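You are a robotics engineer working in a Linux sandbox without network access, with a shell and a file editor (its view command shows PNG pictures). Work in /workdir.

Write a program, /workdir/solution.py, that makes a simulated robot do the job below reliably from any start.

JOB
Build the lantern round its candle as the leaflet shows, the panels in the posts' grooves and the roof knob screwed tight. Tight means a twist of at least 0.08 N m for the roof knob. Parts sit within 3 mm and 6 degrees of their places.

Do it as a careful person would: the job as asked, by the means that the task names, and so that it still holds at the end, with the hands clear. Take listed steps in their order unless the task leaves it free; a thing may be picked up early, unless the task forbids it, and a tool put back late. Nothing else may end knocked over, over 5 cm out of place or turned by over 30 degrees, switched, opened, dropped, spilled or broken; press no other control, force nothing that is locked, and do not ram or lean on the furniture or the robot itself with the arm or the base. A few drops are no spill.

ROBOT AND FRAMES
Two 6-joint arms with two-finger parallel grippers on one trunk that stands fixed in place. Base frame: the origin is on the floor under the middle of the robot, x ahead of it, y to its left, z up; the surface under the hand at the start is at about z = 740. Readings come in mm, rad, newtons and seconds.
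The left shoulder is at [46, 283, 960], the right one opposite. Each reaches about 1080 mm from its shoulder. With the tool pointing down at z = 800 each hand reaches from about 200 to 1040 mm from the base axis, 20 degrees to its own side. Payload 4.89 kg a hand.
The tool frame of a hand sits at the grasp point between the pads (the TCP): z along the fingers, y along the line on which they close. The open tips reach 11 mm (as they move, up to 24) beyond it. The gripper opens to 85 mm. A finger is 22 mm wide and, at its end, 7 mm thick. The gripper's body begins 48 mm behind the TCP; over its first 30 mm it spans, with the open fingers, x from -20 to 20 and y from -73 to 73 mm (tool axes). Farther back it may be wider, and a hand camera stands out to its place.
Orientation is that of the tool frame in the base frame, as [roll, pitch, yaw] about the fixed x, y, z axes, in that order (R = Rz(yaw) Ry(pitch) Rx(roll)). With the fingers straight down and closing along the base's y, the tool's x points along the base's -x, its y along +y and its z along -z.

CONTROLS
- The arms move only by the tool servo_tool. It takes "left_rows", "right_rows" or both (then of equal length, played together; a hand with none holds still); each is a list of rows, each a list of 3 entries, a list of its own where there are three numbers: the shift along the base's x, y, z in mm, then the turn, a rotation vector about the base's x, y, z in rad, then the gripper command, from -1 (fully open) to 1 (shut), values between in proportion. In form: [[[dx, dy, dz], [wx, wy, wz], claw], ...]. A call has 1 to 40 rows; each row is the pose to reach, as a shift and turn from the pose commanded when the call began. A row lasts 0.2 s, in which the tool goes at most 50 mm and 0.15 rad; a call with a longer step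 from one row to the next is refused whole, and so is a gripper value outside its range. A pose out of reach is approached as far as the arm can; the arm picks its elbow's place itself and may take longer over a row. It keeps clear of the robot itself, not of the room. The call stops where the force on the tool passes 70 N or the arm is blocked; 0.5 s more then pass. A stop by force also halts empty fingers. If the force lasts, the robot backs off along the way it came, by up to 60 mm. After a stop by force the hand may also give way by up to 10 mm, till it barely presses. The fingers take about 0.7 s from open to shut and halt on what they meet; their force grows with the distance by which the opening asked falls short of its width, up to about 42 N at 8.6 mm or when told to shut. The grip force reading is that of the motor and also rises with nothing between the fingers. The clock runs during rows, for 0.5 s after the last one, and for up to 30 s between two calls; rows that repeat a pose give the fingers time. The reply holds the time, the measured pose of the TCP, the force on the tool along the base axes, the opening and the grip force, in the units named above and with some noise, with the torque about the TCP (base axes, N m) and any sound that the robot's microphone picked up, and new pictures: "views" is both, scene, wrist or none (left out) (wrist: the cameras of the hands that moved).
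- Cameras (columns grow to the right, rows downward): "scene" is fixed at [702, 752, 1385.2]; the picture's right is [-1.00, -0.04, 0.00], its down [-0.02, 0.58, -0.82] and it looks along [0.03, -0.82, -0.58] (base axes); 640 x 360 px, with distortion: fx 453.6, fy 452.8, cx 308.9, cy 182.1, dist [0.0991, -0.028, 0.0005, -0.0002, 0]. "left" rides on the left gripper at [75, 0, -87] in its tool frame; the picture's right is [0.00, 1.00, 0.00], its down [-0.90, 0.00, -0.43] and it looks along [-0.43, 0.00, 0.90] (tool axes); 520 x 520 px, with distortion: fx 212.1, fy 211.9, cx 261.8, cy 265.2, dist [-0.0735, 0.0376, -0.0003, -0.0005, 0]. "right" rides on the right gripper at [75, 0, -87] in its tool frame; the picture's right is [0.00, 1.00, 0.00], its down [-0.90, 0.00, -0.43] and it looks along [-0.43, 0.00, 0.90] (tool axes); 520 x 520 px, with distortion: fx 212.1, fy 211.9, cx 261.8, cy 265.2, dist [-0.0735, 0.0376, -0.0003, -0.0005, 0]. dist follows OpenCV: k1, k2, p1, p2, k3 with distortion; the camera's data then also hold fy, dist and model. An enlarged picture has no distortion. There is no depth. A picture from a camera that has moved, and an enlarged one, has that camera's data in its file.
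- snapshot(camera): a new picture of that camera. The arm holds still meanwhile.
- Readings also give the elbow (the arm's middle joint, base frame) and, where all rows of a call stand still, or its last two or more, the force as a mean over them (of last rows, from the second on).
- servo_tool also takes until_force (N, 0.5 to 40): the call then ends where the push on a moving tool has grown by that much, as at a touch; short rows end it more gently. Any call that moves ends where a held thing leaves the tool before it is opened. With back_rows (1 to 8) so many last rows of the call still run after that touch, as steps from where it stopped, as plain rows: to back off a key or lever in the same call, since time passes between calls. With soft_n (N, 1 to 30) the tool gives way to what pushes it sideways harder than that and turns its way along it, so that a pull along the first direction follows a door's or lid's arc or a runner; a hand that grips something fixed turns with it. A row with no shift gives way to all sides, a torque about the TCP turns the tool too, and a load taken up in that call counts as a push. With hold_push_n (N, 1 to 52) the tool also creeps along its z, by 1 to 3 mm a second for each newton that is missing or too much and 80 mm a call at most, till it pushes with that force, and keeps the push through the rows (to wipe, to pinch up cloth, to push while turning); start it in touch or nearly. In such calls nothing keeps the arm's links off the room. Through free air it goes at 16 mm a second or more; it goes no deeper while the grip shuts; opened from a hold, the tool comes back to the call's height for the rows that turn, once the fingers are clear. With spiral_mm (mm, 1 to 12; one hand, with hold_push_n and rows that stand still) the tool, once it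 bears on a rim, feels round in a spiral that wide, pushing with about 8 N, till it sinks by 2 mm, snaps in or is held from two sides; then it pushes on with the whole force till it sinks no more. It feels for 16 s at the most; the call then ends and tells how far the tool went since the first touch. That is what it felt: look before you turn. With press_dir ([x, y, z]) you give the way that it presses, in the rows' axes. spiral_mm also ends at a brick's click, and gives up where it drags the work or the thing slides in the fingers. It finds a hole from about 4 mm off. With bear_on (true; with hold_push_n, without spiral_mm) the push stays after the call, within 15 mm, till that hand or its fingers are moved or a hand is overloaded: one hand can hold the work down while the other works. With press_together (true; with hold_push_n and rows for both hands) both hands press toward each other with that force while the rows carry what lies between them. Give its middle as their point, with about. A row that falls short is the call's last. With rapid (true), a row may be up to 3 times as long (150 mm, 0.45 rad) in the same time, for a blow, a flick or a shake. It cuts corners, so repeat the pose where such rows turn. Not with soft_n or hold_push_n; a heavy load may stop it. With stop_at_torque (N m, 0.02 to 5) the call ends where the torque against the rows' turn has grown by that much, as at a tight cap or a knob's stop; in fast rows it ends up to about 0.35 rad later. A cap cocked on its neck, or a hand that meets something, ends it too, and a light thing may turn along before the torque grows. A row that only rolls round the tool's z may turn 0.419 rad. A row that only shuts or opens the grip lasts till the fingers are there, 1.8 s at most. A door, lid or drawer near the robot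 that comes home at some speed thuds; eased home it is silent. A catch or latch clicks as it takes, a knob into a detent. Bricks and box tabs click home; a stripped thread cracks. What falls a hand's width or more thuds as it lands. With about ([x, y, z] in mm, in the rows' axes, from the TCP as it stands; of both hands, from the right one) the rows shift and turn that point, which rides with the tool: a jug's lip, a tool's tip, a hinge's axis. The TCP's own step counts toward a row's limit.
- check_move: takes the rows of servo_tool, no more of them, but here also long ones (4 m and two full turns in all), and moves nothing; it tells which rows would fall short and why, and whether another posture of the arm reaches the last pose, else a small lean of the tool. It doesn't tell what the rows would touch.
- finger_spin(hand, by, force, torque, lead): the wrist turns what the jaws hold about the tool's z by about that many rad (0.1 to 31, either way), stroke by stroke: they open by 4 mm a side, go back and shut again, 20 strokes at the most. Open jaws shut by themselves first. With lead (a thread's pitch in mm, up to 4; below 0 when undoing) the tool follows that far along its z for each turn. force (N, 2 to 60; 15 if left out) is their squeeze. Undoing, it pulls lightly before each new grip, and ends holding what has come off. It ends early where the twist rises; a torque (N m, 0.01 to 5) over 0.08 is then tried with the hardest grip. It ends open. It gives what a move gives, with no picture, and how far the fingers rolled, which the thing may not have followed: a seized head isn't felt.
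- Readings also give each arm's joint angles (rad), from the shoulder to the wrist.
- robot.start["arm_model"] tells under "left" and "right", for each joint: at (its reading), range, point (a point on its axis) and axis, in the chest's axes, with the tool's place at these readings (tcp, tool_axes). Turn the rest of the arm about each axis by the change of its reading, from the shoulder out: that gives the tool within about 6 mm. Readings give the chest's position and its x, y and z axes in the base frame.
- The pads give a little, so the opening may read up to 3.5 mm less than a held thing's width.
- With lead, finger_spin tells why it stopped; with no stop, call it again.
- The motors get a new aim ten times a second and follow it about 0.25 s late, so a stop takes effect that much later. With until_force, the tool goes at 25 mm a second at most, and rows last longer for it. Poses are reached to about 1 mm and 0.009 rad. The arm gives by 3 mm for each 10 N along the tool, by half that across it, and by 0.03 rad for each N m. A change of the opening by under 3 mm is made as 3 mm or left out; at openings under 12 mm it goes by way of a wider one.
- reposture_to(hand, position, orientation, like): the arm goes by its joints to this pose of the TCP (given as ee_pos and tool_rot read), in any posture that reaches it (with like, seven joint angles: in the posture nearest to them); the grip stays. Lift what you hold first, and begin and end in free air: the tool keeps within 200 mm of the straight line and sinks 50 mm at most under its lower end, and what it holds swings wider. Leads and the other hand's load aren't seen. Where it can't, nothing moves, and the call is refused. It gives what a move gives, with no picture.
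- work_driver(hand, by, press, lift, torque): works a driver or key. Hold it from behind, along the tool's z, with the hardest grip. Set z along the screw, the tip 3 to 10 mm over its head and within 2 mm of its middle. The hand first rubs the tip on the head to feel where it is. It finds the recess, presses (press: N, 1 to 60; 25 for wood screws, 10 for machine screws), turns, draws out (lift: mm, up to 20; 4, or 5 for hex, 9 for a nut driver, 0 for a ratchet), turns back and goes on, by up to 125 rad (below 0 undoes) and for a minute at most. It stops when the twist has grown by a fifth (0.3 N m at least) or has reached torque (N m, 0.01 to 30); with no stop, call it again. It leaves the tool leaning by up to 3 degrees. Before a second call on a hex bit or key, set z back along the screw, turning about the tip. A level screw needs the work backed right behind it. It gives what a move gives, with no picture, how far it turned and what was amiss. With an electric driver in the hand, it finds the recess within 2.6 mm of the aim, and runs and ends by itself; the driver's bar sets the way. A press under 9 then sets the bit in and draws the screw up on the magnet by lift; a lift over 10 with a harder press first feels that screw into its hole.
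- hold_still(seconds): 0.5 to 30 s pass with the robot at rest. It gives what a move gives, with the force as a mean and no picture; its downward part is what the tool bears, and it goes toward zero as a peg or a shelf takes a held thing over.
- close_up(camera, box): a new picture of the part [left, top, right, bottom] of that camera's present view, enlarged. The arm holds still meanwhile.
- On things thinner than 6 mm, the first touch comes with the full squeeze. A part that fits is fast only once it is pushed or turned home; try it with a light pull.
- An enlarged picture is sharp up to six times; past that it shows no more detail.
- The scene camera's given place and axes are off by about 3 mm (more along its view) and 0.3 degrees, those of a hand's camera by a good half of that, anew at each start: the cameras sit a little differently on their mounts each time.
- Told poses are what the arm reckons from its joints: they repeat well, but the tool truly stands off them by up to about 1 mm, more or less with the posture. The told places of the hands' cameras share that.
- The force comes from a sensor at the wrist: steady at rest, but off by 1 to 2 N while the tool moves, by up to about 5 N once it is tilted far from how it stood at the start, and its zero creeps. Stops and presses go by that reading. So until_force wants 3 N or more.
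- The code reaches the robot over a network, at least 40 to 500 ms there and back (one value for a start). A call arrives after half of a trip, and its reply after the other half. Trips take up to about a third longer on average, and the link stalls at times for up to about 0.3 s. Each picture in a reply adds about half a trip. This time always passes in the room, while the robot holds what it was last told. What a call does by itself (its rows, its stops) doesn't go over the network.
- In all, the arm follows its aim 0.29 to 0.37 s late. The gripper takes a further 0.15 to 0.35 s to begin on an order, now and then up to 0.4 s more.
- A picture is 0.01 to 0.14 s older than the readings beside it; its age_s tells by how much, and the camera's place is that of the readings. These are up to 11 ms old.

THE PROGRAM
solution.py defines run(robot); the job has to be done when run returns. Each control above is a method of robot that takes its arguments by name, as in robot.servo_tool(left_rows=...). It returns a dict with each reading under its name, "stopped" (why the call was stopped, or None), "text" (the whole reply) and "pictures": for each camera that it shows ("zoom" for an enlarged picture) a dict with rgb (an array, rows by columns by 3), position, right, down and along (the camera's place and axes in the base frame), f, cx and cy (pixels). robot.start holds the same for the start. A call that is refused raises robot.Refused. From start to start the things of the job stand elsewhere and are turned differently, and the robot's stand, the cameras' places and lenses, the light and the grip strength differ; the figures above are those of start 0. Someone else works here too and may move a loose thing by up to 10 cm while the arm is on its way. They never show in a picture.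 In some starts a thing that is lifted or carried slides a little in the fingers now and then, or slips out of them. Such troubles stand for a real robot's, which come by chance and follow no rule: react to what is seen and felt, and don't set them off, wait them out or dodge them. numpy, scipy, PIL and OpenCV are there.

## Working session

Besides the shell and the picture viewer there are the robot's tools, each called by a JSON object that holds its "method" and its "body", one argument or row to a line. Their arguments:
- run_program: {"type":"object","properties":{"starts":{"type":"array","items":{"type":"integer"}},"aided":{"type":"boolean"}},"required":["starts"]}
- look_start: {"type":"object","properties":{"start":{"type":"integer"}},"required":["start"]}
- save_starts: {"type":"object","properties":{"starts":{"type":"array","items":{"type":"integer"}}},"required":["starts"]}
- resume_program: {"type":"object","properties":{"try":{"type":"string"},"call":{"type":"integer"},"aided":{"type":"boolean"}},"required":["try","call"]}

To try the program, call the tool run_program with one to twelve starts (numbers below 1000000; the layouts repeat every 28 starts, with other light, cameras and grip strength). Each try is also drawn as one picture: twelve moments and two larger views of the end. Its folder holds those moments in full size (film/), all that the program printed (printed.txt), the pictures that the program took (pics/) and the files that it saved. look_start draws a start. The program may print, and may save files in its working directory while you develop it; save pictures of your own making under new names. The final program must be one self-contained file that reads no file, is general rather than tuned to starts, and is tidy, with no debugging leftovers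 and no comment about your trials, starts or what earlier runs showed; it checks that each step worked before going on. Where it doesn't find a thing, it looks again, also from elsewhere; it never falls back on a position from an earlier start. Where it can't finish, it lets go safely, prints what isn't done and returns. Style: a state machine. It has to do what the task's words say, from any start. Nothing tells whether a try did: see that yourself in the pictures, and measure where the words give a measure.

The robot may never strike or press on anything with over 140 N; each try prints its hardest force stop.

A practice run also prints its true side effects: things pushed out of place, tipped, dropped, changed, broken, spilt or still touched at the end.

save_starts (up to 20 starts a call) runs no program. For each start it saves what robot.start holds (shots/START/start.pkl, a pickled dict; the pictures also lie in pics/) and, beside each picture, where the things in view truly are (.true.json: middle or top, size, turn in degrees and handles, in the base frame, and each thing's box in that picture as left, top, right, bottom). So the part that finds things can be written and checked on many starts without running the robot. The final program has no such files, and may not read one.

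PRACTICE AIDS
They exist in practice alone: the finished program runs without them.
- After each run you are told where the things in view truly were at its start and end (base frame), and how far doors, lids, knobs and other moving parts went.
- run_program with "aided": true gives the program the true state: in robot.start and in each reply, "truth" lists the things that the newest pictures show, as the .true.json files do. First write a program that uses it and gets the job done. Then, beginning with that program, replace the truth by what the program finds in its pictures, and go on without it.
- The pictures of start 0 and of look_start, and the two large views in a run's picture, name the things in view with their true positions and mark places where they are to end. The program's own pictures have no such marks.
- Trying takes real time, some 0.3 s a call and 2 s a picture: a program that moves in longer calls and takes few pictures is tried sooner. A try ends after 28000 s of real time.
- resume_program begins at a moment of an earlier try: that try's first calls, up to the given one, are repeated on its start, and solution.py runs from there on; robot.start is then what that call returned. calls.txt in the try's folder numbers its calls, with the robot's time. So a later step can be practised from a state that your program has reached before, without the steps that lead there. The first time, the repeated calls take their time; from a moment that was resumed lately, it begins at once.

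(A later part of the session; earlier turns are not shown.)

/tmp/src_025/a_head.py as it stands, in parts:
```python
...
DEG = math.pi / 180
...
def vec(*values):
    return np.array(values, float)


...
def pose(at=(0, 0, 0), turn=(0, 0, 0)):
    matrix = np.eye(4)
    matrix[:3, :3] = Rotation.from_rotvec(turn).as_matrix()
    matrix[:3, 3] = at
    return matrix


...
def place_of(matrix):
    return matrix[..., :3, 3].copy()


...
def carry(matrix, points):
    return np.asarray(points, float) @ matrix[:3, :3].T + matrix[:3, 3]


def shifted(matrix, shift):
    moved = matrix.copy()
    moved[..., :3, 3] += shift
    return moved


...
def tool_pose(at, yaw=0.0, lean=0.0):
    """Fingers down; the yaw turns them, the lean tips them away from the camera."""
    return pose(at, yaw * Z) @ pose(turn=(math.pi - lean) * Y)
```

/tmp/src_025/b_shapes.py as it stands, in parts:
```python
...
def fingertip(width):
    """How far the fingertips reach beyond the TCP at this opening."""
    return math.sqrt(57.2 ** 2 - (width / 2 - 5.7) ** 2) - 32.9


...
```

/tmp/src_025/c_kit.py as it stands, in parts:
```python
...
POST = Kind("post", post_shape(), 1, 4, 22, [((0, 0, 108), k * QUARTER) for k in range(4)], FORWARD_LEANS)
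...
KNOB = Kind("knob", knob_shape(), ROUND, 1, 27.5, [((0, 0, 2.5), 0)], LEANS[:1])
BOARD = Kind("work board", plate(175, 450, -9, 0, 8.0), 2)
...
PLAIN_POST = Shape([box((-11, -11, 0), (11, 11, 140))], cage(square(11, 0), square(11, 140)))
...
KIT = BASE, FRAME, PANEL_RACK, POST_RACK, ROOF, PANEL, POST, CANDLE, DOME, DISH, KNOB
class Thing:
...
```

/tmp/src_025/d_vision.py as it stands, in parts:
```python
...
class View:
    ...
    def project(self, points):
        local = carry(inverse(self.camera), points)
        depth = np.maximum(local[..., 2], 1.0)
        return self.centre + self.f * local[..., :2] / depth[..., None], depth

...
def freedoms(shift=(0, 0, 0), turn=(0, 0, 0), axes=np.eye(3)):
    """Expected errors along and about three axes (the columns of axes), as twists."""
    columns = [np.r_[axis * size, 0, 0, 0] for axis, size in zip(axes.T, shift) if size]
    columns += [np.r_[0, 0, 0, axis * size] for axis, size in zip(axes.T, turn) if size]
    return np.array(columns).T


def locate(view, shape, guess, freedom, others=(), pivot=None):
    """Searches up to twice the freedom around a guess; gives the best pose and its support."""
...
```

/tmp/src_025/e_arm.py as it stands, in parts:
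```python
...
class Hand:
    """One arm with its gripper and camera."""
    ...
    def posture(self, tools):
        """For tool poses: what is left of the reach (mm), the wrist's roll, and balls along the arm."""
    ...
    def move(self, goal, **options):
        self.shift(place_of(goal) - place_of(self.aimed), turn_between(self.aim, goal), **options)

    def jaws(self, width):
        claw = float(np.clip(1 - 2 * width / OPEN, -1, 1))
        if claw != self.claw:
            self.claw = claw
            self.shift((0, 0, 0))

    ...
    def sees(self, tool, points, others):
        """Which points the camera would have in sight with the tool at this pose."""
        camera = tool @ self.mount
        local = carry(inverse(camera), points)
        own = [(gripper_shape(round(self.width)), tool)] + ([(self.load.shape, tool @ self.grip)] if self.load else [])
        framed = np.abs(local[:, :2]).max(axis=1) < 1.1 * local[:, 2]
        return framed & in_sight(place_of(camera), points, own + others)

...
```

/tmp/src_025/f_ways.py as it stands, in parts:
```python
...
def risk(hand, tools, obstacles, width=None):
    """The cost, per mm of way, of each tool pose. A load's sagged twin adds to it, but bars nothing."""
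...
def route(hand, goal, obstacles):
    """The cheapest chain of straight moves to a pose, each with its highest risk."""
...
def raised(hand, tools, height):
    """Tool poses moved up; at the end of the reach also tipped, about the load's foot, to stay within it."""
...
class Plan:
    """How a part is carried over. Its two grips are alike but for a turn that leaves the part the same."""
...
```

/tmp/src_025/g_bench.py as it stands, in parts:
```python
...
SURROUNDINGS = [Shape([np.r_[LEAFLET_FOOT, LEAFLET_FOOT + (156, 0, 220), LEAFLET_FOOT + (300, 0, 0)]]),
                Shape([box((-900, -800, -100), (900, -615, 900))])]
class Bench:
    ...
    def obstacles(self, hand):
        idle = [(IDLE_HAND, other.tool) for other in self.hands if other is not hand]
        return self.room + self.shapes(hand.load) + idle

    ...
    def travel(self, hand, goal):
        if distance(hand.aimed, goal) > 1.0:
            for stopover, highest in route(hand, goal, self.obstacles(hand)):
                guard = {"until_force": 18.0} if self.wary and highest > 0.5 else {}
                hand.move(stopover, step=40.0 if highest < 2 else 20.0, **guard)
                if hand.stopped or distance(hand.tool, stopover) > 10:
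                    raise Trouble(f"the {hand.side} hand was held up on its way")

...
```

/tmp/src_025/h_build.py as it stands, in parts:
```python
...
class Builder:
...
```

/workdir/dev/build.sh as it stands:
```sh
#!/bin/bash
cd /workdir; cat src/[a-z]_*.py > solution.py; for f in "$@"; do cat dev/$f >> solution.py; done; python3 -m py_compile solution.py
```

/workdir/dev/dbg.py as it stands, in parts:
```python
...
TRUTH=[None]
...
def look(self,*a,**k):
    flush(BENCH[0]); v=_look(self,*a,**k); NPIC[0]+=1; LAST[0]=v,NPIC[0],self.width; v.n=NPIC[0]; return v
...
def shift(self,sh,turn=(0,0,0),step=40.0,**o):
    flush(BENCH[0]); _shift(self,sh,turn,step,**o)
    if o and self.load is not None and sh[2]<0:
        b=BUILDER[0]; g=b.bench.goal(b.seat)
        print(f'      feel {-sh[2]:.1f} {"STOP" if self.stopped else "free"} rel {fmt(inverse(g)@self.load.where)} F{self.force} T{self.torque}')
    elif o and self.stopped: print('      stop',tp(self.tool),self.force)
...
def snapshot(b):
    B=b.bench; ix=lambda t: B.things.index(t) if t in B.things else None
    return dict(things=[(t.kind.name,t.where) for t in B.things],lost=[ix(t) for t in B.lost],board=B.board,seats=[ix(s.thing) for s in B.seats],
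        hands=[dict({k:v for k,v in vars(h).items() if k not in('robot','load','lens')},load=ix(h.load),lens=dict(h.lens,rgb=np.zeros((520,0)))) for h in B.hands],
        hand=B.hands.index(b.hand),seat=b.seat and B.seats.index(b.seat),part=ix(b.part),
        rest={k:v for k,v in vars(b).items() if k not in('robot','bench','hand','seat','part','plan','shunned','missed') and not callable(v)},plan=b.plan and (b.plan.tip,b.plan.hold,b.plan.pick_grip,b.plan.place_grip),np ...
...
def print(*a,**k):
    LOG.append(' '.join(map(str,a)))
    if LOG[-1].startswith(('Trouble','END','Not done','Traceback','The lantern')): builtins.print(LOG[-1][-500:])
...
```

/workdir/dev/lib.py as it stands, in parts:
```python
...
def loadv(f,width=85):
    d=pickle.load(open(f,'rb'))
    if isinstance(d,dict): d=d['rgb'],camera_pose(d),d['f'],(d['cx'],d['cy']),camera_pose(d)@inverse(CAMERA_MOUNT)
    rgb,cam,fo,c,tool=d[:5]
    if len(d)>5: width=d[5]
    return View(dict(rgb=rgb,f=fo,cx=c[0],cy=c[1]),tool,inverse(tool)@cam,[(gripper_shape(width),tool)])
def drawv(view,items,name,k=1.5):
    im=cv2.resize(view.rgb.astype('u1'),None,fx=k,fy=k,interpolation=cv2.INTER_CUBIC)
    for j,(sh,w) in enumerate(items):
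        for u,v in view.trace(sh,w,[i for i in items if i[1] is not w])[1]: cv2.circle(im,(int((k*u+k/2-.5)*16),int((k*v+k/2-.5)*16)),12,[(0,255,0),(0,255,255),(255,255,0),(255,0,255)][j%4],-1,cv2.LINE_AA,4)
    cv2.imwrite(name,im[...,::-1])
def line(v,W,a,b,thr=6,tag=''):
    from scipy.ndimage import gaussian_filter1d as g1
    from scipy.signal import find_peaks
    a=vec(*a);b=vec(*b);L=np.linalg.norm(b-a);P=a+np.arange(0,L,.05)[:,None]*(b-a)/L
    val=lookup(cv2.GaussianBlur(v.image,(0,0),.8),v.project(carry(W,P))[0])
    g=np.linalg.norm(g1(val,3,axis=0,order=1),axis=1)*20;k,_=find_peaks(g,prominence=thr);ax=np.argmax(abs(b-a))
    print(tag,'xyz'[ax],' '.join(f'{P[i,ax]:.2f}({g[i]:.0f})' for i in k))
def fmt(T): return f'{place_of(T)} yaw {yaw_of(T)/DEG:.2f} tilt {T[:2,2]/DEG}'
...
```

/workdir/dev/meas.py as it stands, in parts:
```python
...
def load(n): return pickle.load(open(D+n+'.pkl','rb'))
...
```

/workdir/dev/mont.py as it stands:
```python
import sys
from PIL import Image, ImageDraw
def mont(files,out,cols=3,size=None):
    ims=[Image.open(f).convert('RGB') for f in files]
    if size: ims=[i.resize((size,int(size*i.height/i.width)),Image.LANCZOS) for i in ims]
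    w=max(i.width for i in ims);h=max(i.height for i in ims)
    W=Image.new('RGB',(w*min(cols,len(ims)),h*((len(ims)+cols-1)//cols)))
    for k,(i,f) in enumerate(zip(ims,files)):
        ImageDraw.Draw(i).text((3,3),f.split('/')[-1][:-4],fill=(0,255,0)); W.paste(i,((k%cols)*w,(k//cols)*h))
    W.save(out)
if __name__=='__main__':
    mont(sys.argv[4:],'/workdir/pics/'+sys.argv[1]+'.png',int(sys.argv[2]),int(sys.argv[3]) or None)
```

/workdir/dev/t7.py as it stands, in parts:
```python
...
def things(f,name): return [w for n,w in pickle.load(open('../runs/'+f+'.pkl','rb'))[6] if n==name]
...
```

```bash
cd /workdir; cat dev/res.py; cat dev/lib.py; cat dev/ed.py; ls shots | head -40 | tr '\n' ' '; python3 - <<'E'
import json,glob
f=sorted(glob.glob('/workdir/shots/0/pics/*.true.json'))[0]
d=json.load(open(f)); 
for t in (d['things'] if isinstance(d,dict) else d):
    if t['name'] in('roof knob','corner post','pillar candle'): print(t)
E
```

```text
import sys,pickle,base64
S=pickle.load(open(f'/workdir/runs/{sys.argv[1]}/snaps.pkl','rb')); d=S[int(sys.argv[2])]; print(d['state'])
open('/workdir/dev/_res.py','w').write('import base64\nRESUME=pickle.loads(base64.b64decode(%r))\n'%base64.b64encode(pickle.dumps(d)))
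import sys,pickle,glob,time,os,json
exec(''.join(open(f).read() for f in sorted(glob.glob('/workdir/src/[a-z]_*.py'))))
np.set_printoptions(precision=2,suppress=True,linewidth=190)
def loadv(f,width=85):
    d=pickle.load(open(f,'rb'))
    if isinstance(d,dict): d=d['rgb'],camera_pose(d),d['f'],(d['cx'],d['cy']),camera_pose(d)@inverse(CAMERA_MOUNT)
    rgb,cam,fo,c,tool=d[:5]
    if len(d)>5: width=d[5]
    return View(dict(rgb=rgb,f=fo,cx=c[0],cy=c[1]),tool,inverse(tool)@cam,[(gripper_shape(width),tool)])
def drawv(view,items,name,k=1.5):
    im=cv2.resize(view.rgb.astype('u1'),None,fx=k,fy=k,interpolation=cv2.INTER_CUBIC)
    for j,(sh,w) in enumerate(items):
        for u,v in view.trace(sh,w,[i for i in items if i[1] is not w])[1]: cv2.circle(im,(int((k*u+k/2-.5)*16),int((k*v+k/2-.5)*16)),12,[(0,255,0),(0,255,255),(255,255,0),(255,0,255)][j%4],-1,cv2.LINE_AA,4)
    cv2.imwrite(name,im[...,::-1])
def line(v,W,a,b,thr=6,tag=''):
    from scipy.ndimage import gaussian_filter1d as g1
    from scipy.signal import find_peaks
    a=vec(*a);b=vec(*b);L=np.linalg.norm(b-a);P=a+np.arange(0,L,.05)[:,None]*(b-a)/L
    val=lookup(cv2.GaussianBlur(v.image,(0,0),.8),v.project(carry(W,P))[0])
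    g=np.linalg.norm(g1(val,3,axis=0,order=1),axis=1)*20;k,_=find_peaks(g,prominence=thr);ax=np.argmax(abs(b-a))
    print(tag,'xyz'[ax],' '.join(f'{P[i,ax]:.2f}({g[i]:.0f})' for i in k))
def fmt(T): return f'{place_of(T)} yaw {yaw_of(T)/DEG:.2f} tilt {T[:2,2]/DEG}'
class FakeRobot:
    class Refused(Exception): pass
    def __init__(s,n): s.start=pickle.load(open(f'/workdir/shots/{n}/start.pkl','rb'))
NAMES={'lantern base':BASE,'top frame':FRAME,'lantern roof':ROOF,'candle dish':DISH,'pillar candle':CANDLE,'cupola dome':DOME,'roof knob':KNOB,'corner post':POST,'crossed panel':PANEL,'lantern work board':BOARD}
def true_things(n):
    th={}
    for c in ['scene','left','right']:
        for t in json.load(open(f'/workdir/shots/{n}/pics/000_{c}.true.json'))['things']:
            if t['name'] in NAMES: th[(t['name'],tuple(t['centre']))]=t
    fr=[t for t in th.values() if t['name']=='top frame'][0]['centre']; b=vec(fr[0]+57,fr[1]-192,0)
    out=[Thing(BOARD,pose(b+(10,0,749))),Thing(BASE,pose(b+(0,0,749)))]
    out+=[Thing(POST,pose(b+(x,y,753),w*DEG*Z)) for x,y,w in[(77,162,180),(77,228,-90),(143,162,-90),(143,228,0)]]
    out+=[Thing(PANEL,pose(b+(x,365,753),QUARTER*Z)) for x in(-5,45,95,145)]
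    for t in th.values():
        k=NAMES[t['name']]
        if k in(BOARD,BASE,POST,PANEL): continue
        w=pose((*t['centre'][:2],749),wrap(t['yaw']*DEG,QUARTER)*Z)
        if t['tilt']: w=pose(t['centre'],t['tilt']*DEG*Y)@pose(-8*Z)
        out.append(Thing(k,w))
    return out
def sub(f,a,b):
    f='/workdir/'+f; s=open(f).read(); assert s.count(a)==1,(f,s.count(a),a); open(f,'w').write(s.replace(a,b))
def cut(f,start,end,new):
    f='/workdir/'+f; s=open(f).read(); assert s.count(start)==1,(f,s.count(start),start); i=s.index(start); j=s.index(end,i+1) if end else len(s); open(f,'w').write(s[:i]+new+s[j:])
0 1 10 11 12 13 14 15 16 17 18 19 2 20 21 22 23 24 25 26 27 3 4 5 6 7 8 9 {'name': 'pillar candle', 'centre': [884.0, -463.0, 787.0], 'size': [44.0, 44.0, 77.0], 'yaw': 74.0, 'tilt': 0, 'foot_top_z': [749.0, 826.0]}
{'name': 'corner post', 'centre': [852.0, 163.0, 823.0], 'size': [22.0, 22.0, 140.0], 'yaw': -90.0, 'tilt': 0, 'foot_top_z': [753.0, 893.0], 'box': [218, 297, 240, 353]}
{'name': 'corner post', 'centre': [852.0, 97.0, 823.0], 'size': [22.0, 22.0, 140.0], 'yaw': -180.0, 'tilt': 0, 'foot_top_z': [753.0, 893.0], 'box': [178, 297, 209, 353]}
{'name': 'corner post', 'centre': [918.0, 163.0, 823.0], 'size': [22.0, 22.0, 140.0], 'yaw': 0.0, 'tilt': 0, 'foot_top_z': [753.0, 893.0], 'box': [221, 322, 241, 379]}
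{'name': 'corner post', 'centre': [918.0, 97.0, 823.0], 'size': [22.0, 22.0, 140.0], 'yaw': -90.0, 'tilt': 0, 'foot_top_z': [753.0, 893.0], 'box': [183, 322, 213, 379]}
{'name': 'roof knob', 'centre': [818.0, -466.0, 762.0], 'size': [28.0, 28.0, 26.0], 'yaw': -101.0, 'tilt': 0, 'foot_top_z': [749.0, 775.0]}
```

```bash
cd /workdir; cat > dev/x_knob.py <<'E'

def knob_truth(robot,hand,tag):
    r=robot.snapshot(camera=hand.side); T=r['truth']; T=T['things'] if isinstance(T,dict) else T
    t=[t for t in T if t['name']=='roof knob']
    builtins.print(tag,t and {k:t[0][k] for k in('centre','yaw','tilt','foot_top_z')},hand.width); TRUTH[0]=None
    return t[0] if t else None
def experiment(self):
    bench=self.bench; hand=bench.hands[1]; knob=[t for t in bench.things if t.kind is KNOB][0]
    bench.things.remove(knob); bench.wary=False
    c=carry(knob.where,13*Z); hand.jaws(KNOB.opening)
    def T(c,yaw,lean): return tool_pose(c,yaw*DEG,lean*DEG)@pose((-0.7,0,5.5-fingertip(27.5)))
    for yaw in range(-120,121,30): builtins.print(yaw,[(round(float(risk(hand,T(c,yaw,l)[None],bench.obstacles(hand))[0])),round(hand.posture(T(c,yaw,l)[None])[0][0])) for l in(38,-52,0)])
    to=vec(760,-450,762)
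    steps=[(0,38,60,-52),(60,38,60,-52),(60,25,60,-25),(60,25,60,-25),(60,15,60,-15),(60,15,60,-15),(60,15,60,-15),(60,15,60,-15)]
    for y0,l0,y1,l1 in steps:
        bench.travel(hand,shifted(T(c,y0,l0),40*Z)); t=knob_truth(self.robot,hand,f'before {y0} {l0}->{l1}'); hand.look(c,25)
        if t: c=vec(*t['centre'])
        hand.move(shifted(T(c,y0,l0),40*Z)); hand.move(T(c,y0,l0),step=4.0,until_force=8.0); hand.jaws(0); hand.shift(40*Z,step=8.0)
        hand.move(shifted(T(to,y1,l1),40*Z),step=25.0); knob_truth(self.robot,hand,'held'); hand.look(to+40*Z,25)
        hand.move(shifted(T(to,y1,l1),-4*Z),step=3.0,until_force=4.0); knob_truth(self.robot,hand,'down')
        hand.jaws(KNOB.opening); hand.shift(40*Z,step=8.0); t=knob_truth(self.robot,hand,'after'); self.robot.hold_still(seconds=3); t=knob_truth(self.robot,hand,'later'); hand.look(to,25)
        c=vec(*t['centre'])
Builder.choose=experiment
E
python3 dev/res.py 026_start119 503; dev/build.sh dbg.py _res.py x_knob.py
```

```text
choose
```

{"method": "resume_program", "body": {
  "try": "026_start119",
  "call": 503,
  "aided": true
}}

```text
start 119: the program ran to its end; ended at 1455 s after 144 calls; force stops 0; side effects: none; picture: runs/027_start119/film.png
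truly, at the start (base frame, mm): candle dish middle [953.0, -438.0, 757.0], turned 95.0 degrees; pillar candle middle [907.0, -586.0, 787.0], turned 67.0 degrees; corner post middle [852.0, 63.0, 823.0], turned -90.0 degrees; crossed panel middle [770.0, 200.0, 810.0], turned -90.0 degrees; corner post middle [852.0, -3.0, 823.0], turned -180.0 degrees; crossed panel middle [820.0, 200.0, 810.0], turned -90.0 degrees; corner post middle [918.0, 63.0, 823.0], turned 0.0 degrees; crossed panel middle [870.0, 200.0, 810.0], turned -90.0 degrees; corner post middle [918.0, -3.0, 823.0], turned -90.0 degrees; crossed panel middle [920.0, 200.0, 810.0], turned -90.0 degrees; top frame middle [718.0, 27.0, 758.0], turned -90.0 degrees; lantern roof middle [725.0, -355.0, 792.0], turned -90.0 degrees; cupola dome middle [850.0, -407.0, 756.0], turned 55.0 degrees; roof knob middle [829.0, -588.0, 762.0], turned -167.0 degrees; lantern base middle [775.0, -165.0, 764.0], turned -90.0 degrees
truly, at the end (base frame, mm): candle dish middle [775.0, -162.0, 781.0], turned 97.0 degrees; pillar candle middle [776.0, -162.0, 816.0], turned 152.0 degrees; corner post middle [832.0, -104.0, 831.0], turned -179.0 degrees; crossed panel middle [833.0, -162.0, 836.0], turned -89.0 degrees; corner post middle [835.0, -220.0, 831.0], turned 91.0 degrees; crossed panel middle [777.0, -221.0, 836.0], turned -179.0 degrees; corner post middle [716.0, -106.0, 831.0], turned -89.0 degrees; crossed panel middle [717.0, -164.0, 836.0], turned -89.0 degrees; corner post middle [719.0, -222.0, 831.0], turned 1.0 degrees; crossed panel middle [774.0, -105.0, 836.0], turned 1.0 degrees; top frame middle [776.0, -163.0, 904.0], turned -89.0 degrees; lantern roof middle [776.0, -163.0, 948.0],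 turned -89.0 degrees; cupola dome middle [776.0, -164.0, 974.0], turned 77.0 degrees; roof knob middle [760.0, -449.0, 762.0], turned 43.0 degrees; lantern base middle [775.0, -163.0, 764.0], turned -89.0 degrees; lantern work board middle [785.0, -165.0, 754.0], turned -90.0 degrees
9.0, 824.0]} 28.1
down {'centre': [760.0, -449.0, 763.0], 'yaw': 36.0, 'tilt': 135, 'foot_top_z': [740.0, 786.0]} 28.1
after {'centre': [754.0, -460.0, 762.0], 'yaw': -36.0, 'tilt': 86, 'foot_top_z': [744.0, 781.0]} 44.4
later {'centre': [754.0, -460.0, 762.0], 'yaw': -36.0, 'tilt': 86, 'foot_top_z': [744.0, 781.0]} 44.4
before 60 15->-15 {'centre': [754.0, -460.0, 762.0], 'yaw': -36.0, 'tilt': 86, 'foot_top_z': [744.0, 781.0]} 44.4
held {'centre': [761.0, -449.0, 802.0], 'yaw': 24.0, 'tilt': 116, 'foot_top_z': [780.0, 824.0]} 27.8
down {'centre': [761.0, -449.0, 763.0], 'yaw': 24.0, 'tilt': 116, 'foot_top_z': [741.0, 785.0]} 27.8
after {'centre': [761.0, -447.0, 762.0], 'yaw': 35.0, 'tilt': 124, 'foot_top_z': [741.0, 784.0]} 45.1
later {'centre': [761.0, -447.0, 762.0], 'yaw': 35.0, 'tilt': 124, 'foot_top_z': [741.0, 784.0]} 45.1
before 60 15->-15 {'centre': [761.0, -447.0, 762.0], 'yaw': 35.0, 'tilt': 124, 'foot_top_z': [741.0, 784.0]} 45.1
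held {'centre': [761.0, -449.0, 803.0], 'yaw': 43.0, 'tilt': 153, 'foot_top_z': [783.0, 823.0]} 27.8
down {'centre': [760.0, -449.0, 762.0], 'yaw': 43.0, 'tilt': 153, 'foot_top_z': [742.0, 782.0]} 27.8
after {'centre': [759.0, -449.0, 762.0], 'yaw': 44.0, 'tilt': 152, 'foot_top_z': [743.0, 782.0]} 45.1
later {'centre': [759.0, -449.0, 762.0], 'yaw': 44.0, 'tilt': 152, 'foot_top_z': [743.0, 782.0]} 45.1
before 60 15->-15 {'centre': [759.0, -449.0, 762.0], 'yaw': 44.0, 'tilt': 152, 'foot_top_z': [743.0, 782.0]} 45.1
held {'centre': [760.0, -449.0, 803.0], 'yaw': 45.0, 'tilt': 172, 'foot_top_z': [787.0, 819.0]} 27.8
down {'centre': [760.0, -450.0, 762.0], 'yaw': 45.0, 'tilt': 172, 'foot_top_z': [747.0, 778.0]} 27.8
after {'centre': [758.0, -450.0, 762.0], 'yaw': 44.0, 'tilt': 180, 'foot_top_z': [749.0, 775.0]} 45.1
later {'centre': [758.0, -450.0, 762.0], 'yaw': 44.0, 'tilt': 180, 'foot_top_z': [749.0, 775.0]} 45.1
before 60 15->-15 {'centre': [758.0, -450.0, 762.0], 'yaw': 44.0, 'tilt': 180, 'foot_top_z': [749.0, 775.0]} 45.1
held {'centre': [760.0, -449.0, 801.0], 'yaw': 42.0, 'tilt': 151, 'foot_top_z': [781.0, 821.0]} 27.8
down {'centre': [760.0, -449.0, 762.0], 'yaw': 42.0, 'tilt': 151, 'foot_top_z': [742.0, 782.0]} 27.8
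after {'centre': [760.0, -449.0, 762.0], 'yaw': 43.0, 'tilt': 152, 'foot_top_z': [743.0, 782.0]} 45.1
later {'centre': [760.0, -449.0, 762.0], 'yaw': 43.0, 'tilt': 152, 'foot_top_z': [743.0, 782.0]} 45.1
Not done: knob not in its place; roof knob not tight
END 647 calls 200 pics t1453 r1155 built 14
```

```bash
cd /workdir; grep -v "^later" runs/027_start119/printed.txt | sed "s/'foot_top_z.*}//; s/'//g" | head -40; grep ">>" runs/027_start119/log.txt | head; R=runs/027_start119; python3 dev/mont.py m1 6 260 $(ls $R/v*.jpg | head -24)
```

```text
-120 [(9, 21), (4717, 57), (5, 105)]
-90 [(8, 106), (43608, 50), (5, 104)]
-60 [(8, 171), (90451, -58), (5, 104)]
-30 [(8, 229), (122688, -123), (5, 104)]
0 [(8, 247), (139333, -138), (5, 104)]
30 [(8, 174), (105541, -101), (5, 104)]
60 [(8, 126), (13822, -14), (5, 104)]
90 [(20, 72), (6559, 57), (5, 105)]
120 [(11235, -12), (13, 105), (6, 105)]
before 0 38->-52 {centre: [878.0, -491.0, 762.0], yaw: -41.0, tilt: 180,  45.1
held {centre: [760.0, -449.0, 803.0], yaw: -32.0, tilt: 90,  27.8
down {centre: [763.0, -451.0, 763.0], yaw: -32.0, tilt: 90,  27.8
after {centre: [763.0, -450.0, 763.0], yaw: -37.0, tilt: 86,  44.4
before 60 38->-52 {centre: [763.0, -450.0, 763.0], yaw: -37.0, tilt: 86,  44.4
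held {centre: [760.0, -449.0, 803.0], yaw: -78.0, tilt: 5,  27.8
down {centre: [762.0, -450.0, 763.0], yaw: -78.0, tilt: 5,  27.8
after {centre: [762.0, -452.0, 762.0], yaw: -78.0, tilt: 0,  44.4
before 60 25->-25 {centre: [762.0, -452.0, 762.0], yaw: -78.0, tilt: 0,  44.4
held {centre: [760.0, -449.0, 802.0], yaw: -66.0, tilt: 50,  27.8
down {centre: [760.0, -449.0, 764.0], yaw: -66.0, tilt: 50,  27.8
after {centre: [758.0, -439.0, 762.0], yaw: -31.0, tilt: 86,  44.4
before 60 25->-25 {centre: [758.0, -439.0, 762.0], yaw: -31.0, tilt: 86,  44.4
held {centre: [760.0, -449.0, 802.0], yaw: 36.0, tilt: 135,  28.1
down {centre: [760.0, -449.0, 763.0], yaw: 36.0, tilt: 135,  28.1
after {centre: [754.0, -460.0, 762.0], yaw: -36.0, tilt: 86,  44.4
before 60 15->-15 {centre: [754.0, -460.0, 762.0], yaw: -36.0, tilt: 86,  44.4
held {centre: [761.0, -449.0, 802.0], yaw: 24.0, tilt: 116,  27.8
down {centre: [761.0, -449.0, 763.0], yaw: 24.0, tilt: 116,  27.8
after {centre: [761.0, -447.0, 762.0], yaw: 35.0, tilt: 124,  45.1
before 60 15->-15 {centre: [761.0, -447.0, 762.0], yaw: 35.0, tilt: 124,  45.1
held {centre: [761.0, -449.0, 803.0], yaw: 43.0, tilt: 153,  27.8
down {centre: [760.0, -449.0, 762.0], yaw: 43.0, tilt: 153,  27.8
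after {centre: [759.0, -449.0, 762.0], yaw: 44.0, tilt: 152,  45.1
before 60 15->-15 {centre: [759.0, -449.0, 762.0], yaw: 44.0, tilt: 152,  45.1
held {centre: [760.0, -449.0, 803.0], yaw: 45.0, tilt: 172,  27.8
down {centre: [760.0, -450.0, 762.0], yaw: 45.0, tilt: 172,  27.8
after {centre: [758.0, -450.0, 762.0], yaw: 44.0, tilt: 180,  45.1
before 60 15->-15 {centre: [758.0, -450.0, 762.0], yaw: 44.0, tilt: 180,  45.1
held {centre: [760.0, -449.0, 801.0], yaw: 42.0, tilt: 151,  27.8
down {centre: [760.0, -449.0, 762.0], yaw: 42.0, tilt: 151,  27.8
      >> 1216.4 ['the right wrist leant on something, up to 29 N']
      >> 1219.2 ['the right wrist leant on something, up to 22 N']
      >> 1221.5 ['the right wrist leant on something, up to 17 N']
      >> 1251.3 ['the right wrist leant on something, up to 27 N']
      >> 1254.0 ['the right wrist leant on something, up to 21 N']
      >> 1256.3 ['the right wrist leant on something, up to 21 N']
```

View /workdir/pics/m1.png

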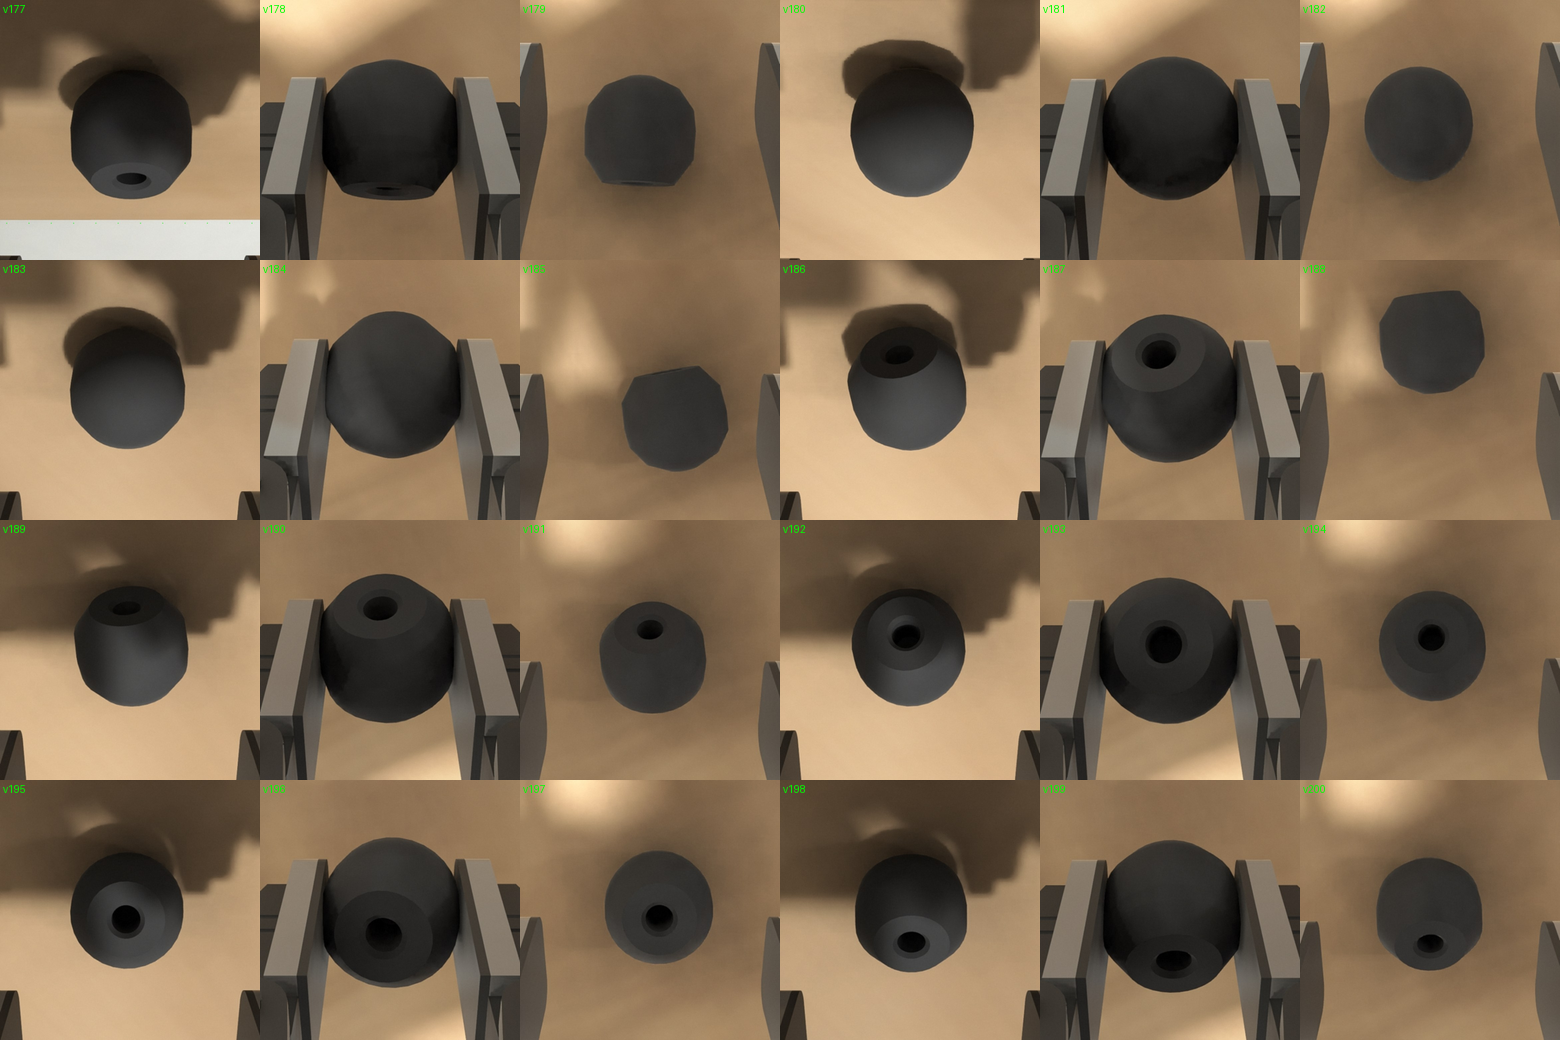

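```bash
cd /workdir/dev; cat > x10.py <<'E'
from lib import *
R='/workdir/runs/026_start111/'
g=pose((866,29,749),-136*DEG*Z)
out=[]
for n in range(51,120):
    v=loadv(R+f'v{n:03d}.pkl'); d=pickle.load(open(R+f'v{n:03d}.pkl','rb'))
    if v.sees(carry(g,POST.shape.skin)).mean()<.8: continue
    px=v.project(carry(g,[(0,0,0),(0,0,140)]))
    w,s=locate(v,PLAIN_POST,g,freedoms((3,3,0),(0,0,.1)))
    w2,s2=locate(v,PLAIN_POST,w,freedoms((2,2,2),(.04,.04,.05)))
    print(n,f'{px[1].mean()/v.f:.2f}mm/px',place_of(v.camera).round(),f'{s:.2f}',fmt(w),'|',f'{s2:.2f}',fmt(w2))
    out.append(n); drawv(v,[(PLAIN_POST,w)],f'/workdir/pics/p{n}.png')
E
python3 x10.py
```

```text
51 0.80mm/px [ 725.  -66. 1174.] 0.53 [870.81  29.62 749.  ] yaw -143.26 tilt [0. 0.] | 0.54 [871.72  30.54 749.19] yaw -143.47 tilt [-0.35 -0.41]
53 0.91mm/px [ 739.  130. 1155.] 0.28 [866.51  30.59 749.  ] yaw -138.31 tilt [0. 0.] | 0.30 [865.74  32.09 750.29] yaw -141.97 tilt [ 0.85 -1.48]
56 0.28mm/px [ 739.  130. 1155.] 0.33 [868.82  33.33 749.  ] yaw -128.58 tilt [0. 0.] | 0.42 [870.96  31.1  748.85] yaw -127.71 tilt [-1.83  1.71]
59 0.28mm/px [ 739.  130. 1155.] 0.26 [870.8   31.99 749.  ] yaw -128.96 tilt [0. 0.] | 0.32 [869.35  34.46 747.38] yaw -128.20 tilt [ 0.21 -0.62]
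63 0.91mm/px [ 737.   31. 1155.] 0.51 [866.21  27.95 749.  ] yaw -153.35 tilt [0. 0.] | 0.53 [869.51  28.57 749.36] yaw -153.79 tilt [-3.66 -0.58]
65 0.28mm/px [ 737.   31. 1155.] 0.32 [868.48  28.92 749.  ] yaw -149.90 tilt [0. 0.] | 0.40 [867.07  29.03 748.57] yaw -152.84 tilt [0.81 0.11]
69 1.17mm/px [ 725.  172. 1175.] 0.62 [868.84  33.35 749.  ] yaw -130.98 tilt [0. 0.] | 0.63 [869.67  32.74 749.26] yaw -130.95 tilt [-0.5   0.36]
71 0.31mm/px [ 725.  172. 1175.] 0.44 [870.06  32.99 749.  ] yaw -130.78 tilt [0. 0.] | 0.45 [870.46  32.74 748.38] yaw -130.86 tilt [-0.93  0.75]
79 0.29mm/px [ 833.  208. 1125.] 0.23 [867.91  28.41 749.  ] yaw -140.79 tilt [0. 0.] | 0.24 [869.53  26.47 745.06] yaw -140.82 tilt [-1.2   2.61]
89 0.88mm/px [ 779.  158. 1108.] 0.54 [867.83  31.95 749.  ] yaw -140.12 tilt [0. 0.] | 0.64 [866.94  32.24 751.03] yaw -139.69 tilt [-1.16  2.02]
91 0.26mm/px [ 779.  158. 1108.] 0.43 [869.37  30.51 749.  ] yaw -140.89 tilt [0. 0.] | 0.43 [869.45  30.67 749.27] yaw -141.02 tilt [-0.33  0.13]
92 0.26mm/px [ 779.  159. 1108.] 0.50 [867.28  33.06 749.  ] yaw -140.75 tilt [0. 0.] | 0.51 [869.11  31.12 749.92] yaw -141.04 tilt [-1.88  2.06]
101 1.44mm/px [ 737.   95. 1094.] 0.37 [872.54  25.53 749.  ] yaw -131.95 tilt [0. 0.] | 0.39 [870.65  24.93 749.87] yaw -126.11 tilt [1.04 0.89]
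103 0.91mm/px [ 738.  130. 1155.] 0.31 [860.43  34.61 749.  ] yaw -134.35 tilt [0. 0.] | 0.32 [859.31  35.1  750.13] yaw -133.22 tilt [ 0.73 -0.21]
106 0.28mm/px [ 738.  129. 1155.] 0.29 [871.44  30.71 749.  ] yaw -128.33 tilt [0. 0.] | 0.33 [870.69  30.79 747.49] yaw -128.61 tilt [-0.61  0.91]
114 1.17mm/px [ 725.  174. 1175.] 0.61 [868.84  33.01 749.  ] yaw -130.88 tilt [0. 0.] | 0.61 [868.88  32.79 749.61] yaw -130.90 tilt [-0.3  0.4]
```

```bash
cd /workdir; python3 dev/mont.py m1 4 400 pics/p51.png pics/p56.png pics/p69.png pics/p71.png pics/p89.png pics/p91.png pics/p101.png runs/026_start111/v742.jpg; ls runs/026_start111/film
```

```text
00_0s.png
01_48s.png
02_110s.png
03_230s.png
04_361s.png
05_556s.png
06_781s.png
07_962s.png
08_1187s.png
09_1631s.png
10_2006s.png
11_2425s.png
```

View /workdir/pics/m1.png

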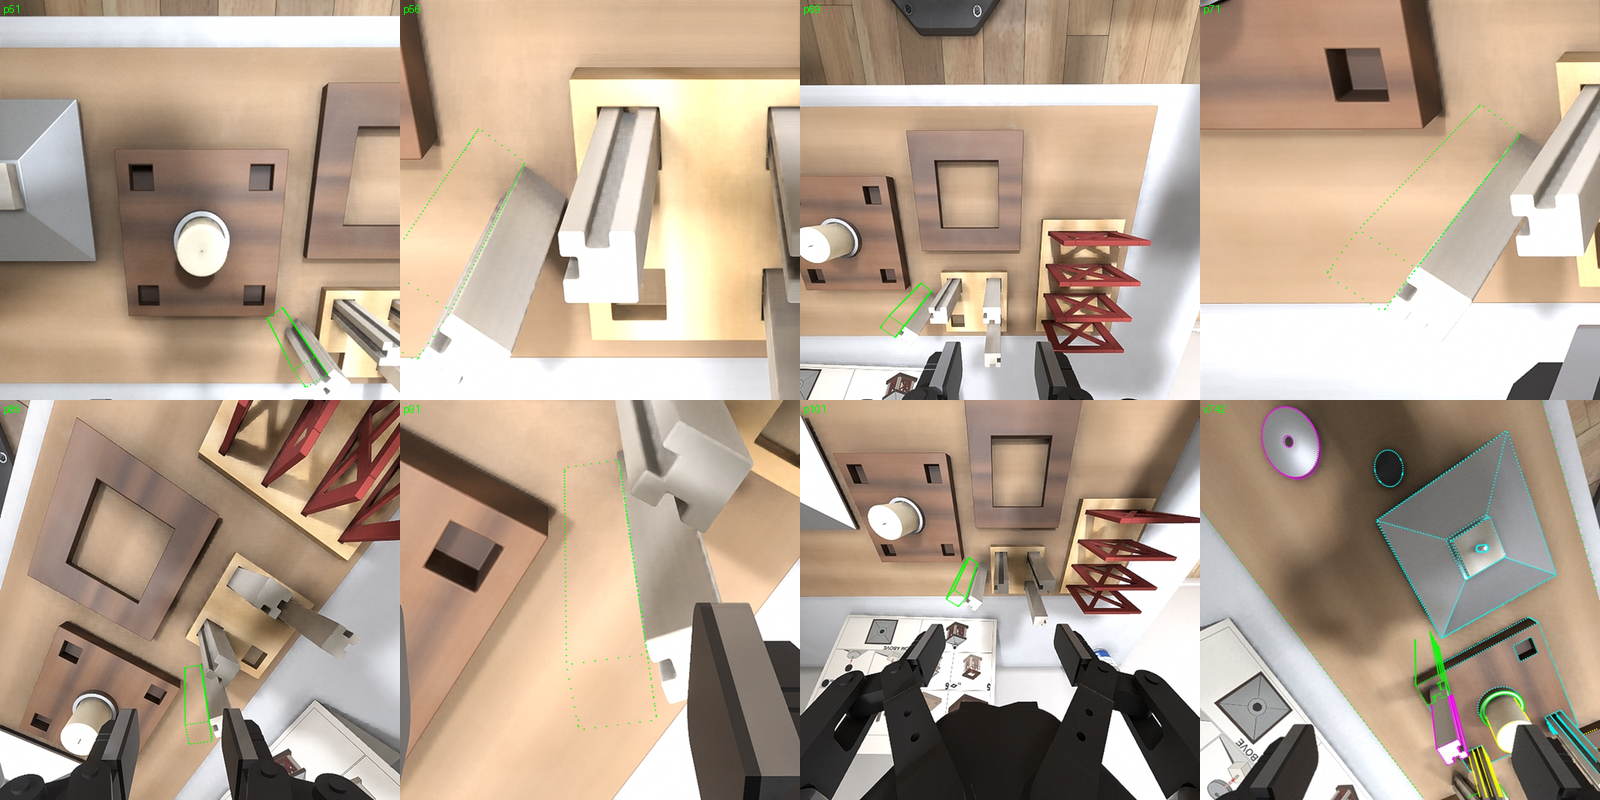

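```bash
cd /workdir/dev; cat > x11.py <<'E'
from lib import *
def load_state(run,call):
    S=pickle.load(open(f'/workdir/runs/{run}/snaps.pkl','rb')); d=S[call]
    def init(self,robot,side): vars(self).update(d['hands'][side=='right']); self.robot=robot
    Hand.__init__=init
    b=Builder(None); B=b.bench; kinds={k.name:k for k in KIT+(BOARD,)}
    B.things=[Thing(kinds[n],w) for n,w in d['things']]; th=lambda i: None if i is None else B.things[i]
    B.lost=[th(i) for i in d['lost']]; B.board=d['board']; B.room+=[(s,B.board) for s in SURROUNDINGS]
    for s,i in zip(B.seats,d['seats']): s.thing=th(i)
    for h in B.hands: h.load=th(h.load)
    b.hand=B.hands[d['hand']]; b.seat=None if d['seat'] is None else B.seats[d['seat']]; b.part=th(d['part']); vars(b).update(d['rest'])
    if d.get('plan'): b.plan=Plan(0,b.hand,b.part,*d['plan'])
    return b
def tp(T):
    y=T[:3,1]; yaw=math.atan2(-y[0],y[1]); R=pose(turn=-yaw*Z)@T
    return f'{place_of(T).round(1)} yaw {yaw/DEG:.0f} lean {math.atan2(R[0,2],-R[2,2])/DEG:.0f}'
if __name__=='__main__':
  for call in 597,821:
    b=load_state('026_start109',call); h=b.hand; h.width=44.5
    g=raised(h,b.part.where@b.plan.place_grip,KNOB.rise); print(tp(h.aimed),tp(g))
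    obs=b.bench.obstacles(h)
    print(risk(h,np.array([shifted(g,z*Z) for z in range(-35,260,15)]),obs).round())
    for sh,w in obs:
        r=risk(h,np.array([shifted(g,z*Z) for z in range(-35,260,15)]),[(sh,w)])
        if r.max()>9: print(place_of(w),r.round())
    try: print([(tp(a),r) for a,r in route(h,g,obs)])
    except NoWay as e: print(e)
E
python3 x11.py
```

```text
[ 714.1 -295.3  952. ] yaw -40 lean 0 [ 718.  -298.   810.7] yaw -40 lean 0
[  21.   11.   11. 2508. 2654.   18.    6.    3.    2.    0.    0.    0.    0.    0.    0.    0.    0.    0.    0.    0.]
[ 774.1  -164.23  895.  ] [   3.    3.    6. 2500. 2643.   10.    3.    2.    1.    0.    0.    0.    0.    0.    0.    0.    0.    0.    0.    0.]
[('[ 521.4 -334.4  950. ] yaw -40 lean 0', np.float64(0.02328924845452263)), ('[ 718.  -298.   810.7] yaw -40 lean 0', np.float64(18.188727885009655))]
[ 712.3 -293.1  952.2] yaw -40 lean -0 [ 716.8 -296.9  810.7] yaw -40 lean 0
[  24.   12.   13. 4356. 4519. 1789.    7.    4.    3.    1.    0.    0.    0.    0.    0.    0.    0.    0.    0.    0.]
[ 774.02 -165.01  895.  ] [   4.    3.    7. 4345. 4505. 1780.    3.    3.    2.    0.    0.    0.    0.    0.    0.    0.    0.    0.    0.    0.]
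[ 774.44 -163.95  905.  ] [ 2.  1.  1.  7. 11.  9.  4.  1.  1.  0.  0.  0.  0.  0.  0.  0.  0.  0.  0.  0.]
the right hand finds no way
```

```bash
cd /workdir/dev; cat > x12.py <<'E'
from lib import *
R='/workdir/runs/027_start119/'
for n,c in (197,(758,-450)),(195,(758,-450)),(198,(758,-450)):
    v=loadv(R+f'v{n}.pkl',44)
    w,s=locate(v,KNOB.shape,pose((*c,775),math.pi*X),freedoms((3,3,0)))
    print(n,s,fmt(w),place_of(v.camera))
    line(v,w,(-15,0,0),(15,0,0),2); line(v,w,(0,-15,0),(0,15,0),2)
R='/workdir/runs/026_start119/'
for n,c in (178,(878,-492)),(180,(878,-492)):
    v=loadv(R+f'v{n}.pkl',44)
    w,s=locate(v,KNOB.shape,pose((*c,775),math.pi*X),freedoms((3,3,0)))
    print(n,s,fmt(w),place_of(v.camera))
    line(v,w,(-15,0,0),(15,0,0),2); line(v,w,(0,-15,0),(0,15,0),2)
E
python3 x12.py
```

```text
197 1.0 [ 757.54 -450.19  775.  ] yaw 0.00 tilt [ 0. -0.] [ 738.26 -490.44  922.68]
 x -14.00(111) -12.55(4) -12.00(7) -9.70(5) -9.00(12) -8.25(5) -7.65(4) -5.90(5) -4.40(27) -3.40(211) -2.60(11) -1.90(15) -1.30(7) -0.40(5) 2.25(62) 3.15(64) 4.45(54) 6.40(3) 9.05(30) 10.45(12) 12.15(74) 14.20(5)
 y -13.10(5) -11.40(95) -10.45(19) -9.60(11) -8.95(16) -7.10(5) -6.50(4) -5.65(5) -4.35(28) -3.05(71) -1.15(44) 0.80(10) 2.10(6) 2.90(8) 3.60(211) 4.40(38) 5.90(3) 6.60(4) 7.15(4) 9.15(15) 9.80(3) 10.70(4) 12.40(3) 13.20(2) 14.80(3)
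195 0.7565361108558205 [ 758.91 -450.77  775.  ] yaw 0.00 tilt [ 0. -0.] [ 710.75 -538.13  883.7 ]
 x -14.55(262) -13.25(16) -12.00(7) -9.90(27) -8.30(3) -7.75(4) -7.00(4) -5.40(4) -4.10(3) -2.05(9) -1.10(8) -0.20(6) 0.40(3) 1.30(5) 2.40(8) 4.90(10) 5.95(9) 7.45(6) 10.00(262) 12.80(5) 14.75(3)
 y -14.65(3) -9.45(167) -5.75(12) -4.90(2) -1.45(4) -0.85(5) 0.65(94) 1.40(4) 2.90(62) 7.20(98) 8.60(7) 10.25(7) 11.05(4) 12.00(6) 12.85(6) 14.80(32)
198 1.0 [ 757.35 -450.32  775.  ] yaw 0.00 tilt [ 0. -0.] [ 708.85 -537.93  885.12]
 x -14.60(247) -11.55(6) -10.05(5) -8.90(46) -7.65(3) -3.55(226) -2.60(12) -1.95(4) -1.20(9) -0.55(12) 0.20(7) 1.25(20) 2.95(159) 4.50(29) 5.10(5) 5.85(10) 7.30(15) 9.70(243) 11.55(5) 13.90(2)
 y -9.30(176) -4.65(56) -2.75(164) -0.65(9) -0.10(7) 0.45(8) 1.25(11) 2.05(19) 2.55(6) 3.80(246) 4.95(6) 5.80(4) 6.65(8) 8.85(62) 9.80(9) 10.85(7) 11.55(7) 13.40(5)
178 1.0 [ 877.67 -492.01  775.  ] yaw 0.00 tilt [ 0. -0.] [ 818.   -441.92  992.86]
 x -14.70(8) -13.45(7) -12.50(8) -10.55(8) -9.05(36) -4.35(41) -1.80(44) 3.00(93) 4.35(25) 6.05(4) 6.85(3) 7.60(3) 9.00(33) 11.45(163)
 y -14.70(8) -13.30(6) -10.20(4) -9.05(28) -6.55(2) -4.35(57) -3.55(82) -2.85(9) -2.15(12) -0.70(6) 0.30(5) 3.05(80) 4.35(15) 6.25(6) 7.35(8) 9.05(48) 11.65(166) 12.60(9) 14.65(8)
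180 0.9411728287268688 [ 877.81 -492.16  775.  ] yaw 0.00 tilt [ 0. -0.] [ 818.2  -444.3   898.36]
 x -14.25(7) -12.20(8) -10.40(10) -9.05(38) -8.15(8) -6.70(5) -5.40(4) -3.75(177) -2.80(5) -2.05(9) -1.40(3) -0.70(7) 0.65(18) 1.75(8) 2.25(6) 2.85(91) 3.95(4) 5.25(5) 5.95(6) 6.75(7) 8.10(4) 9.05(73) 9.95(64) 14.45(3)
 y -13.80(4) -13.10(7) -12.30(6) -10.75(4) -9.05(28) -8.15(5) -6.55(5) -4.35(70) -3.65(180) -2.95(8) -1.95(7) -1.20(7) -0.75(6) -0.35(6) 0.55(9) 1.90(16) 2.90(76) 4.40(12) 5.95(7) 6.75(4) 7.70(4) 9.05(48) 10.35(93)
```

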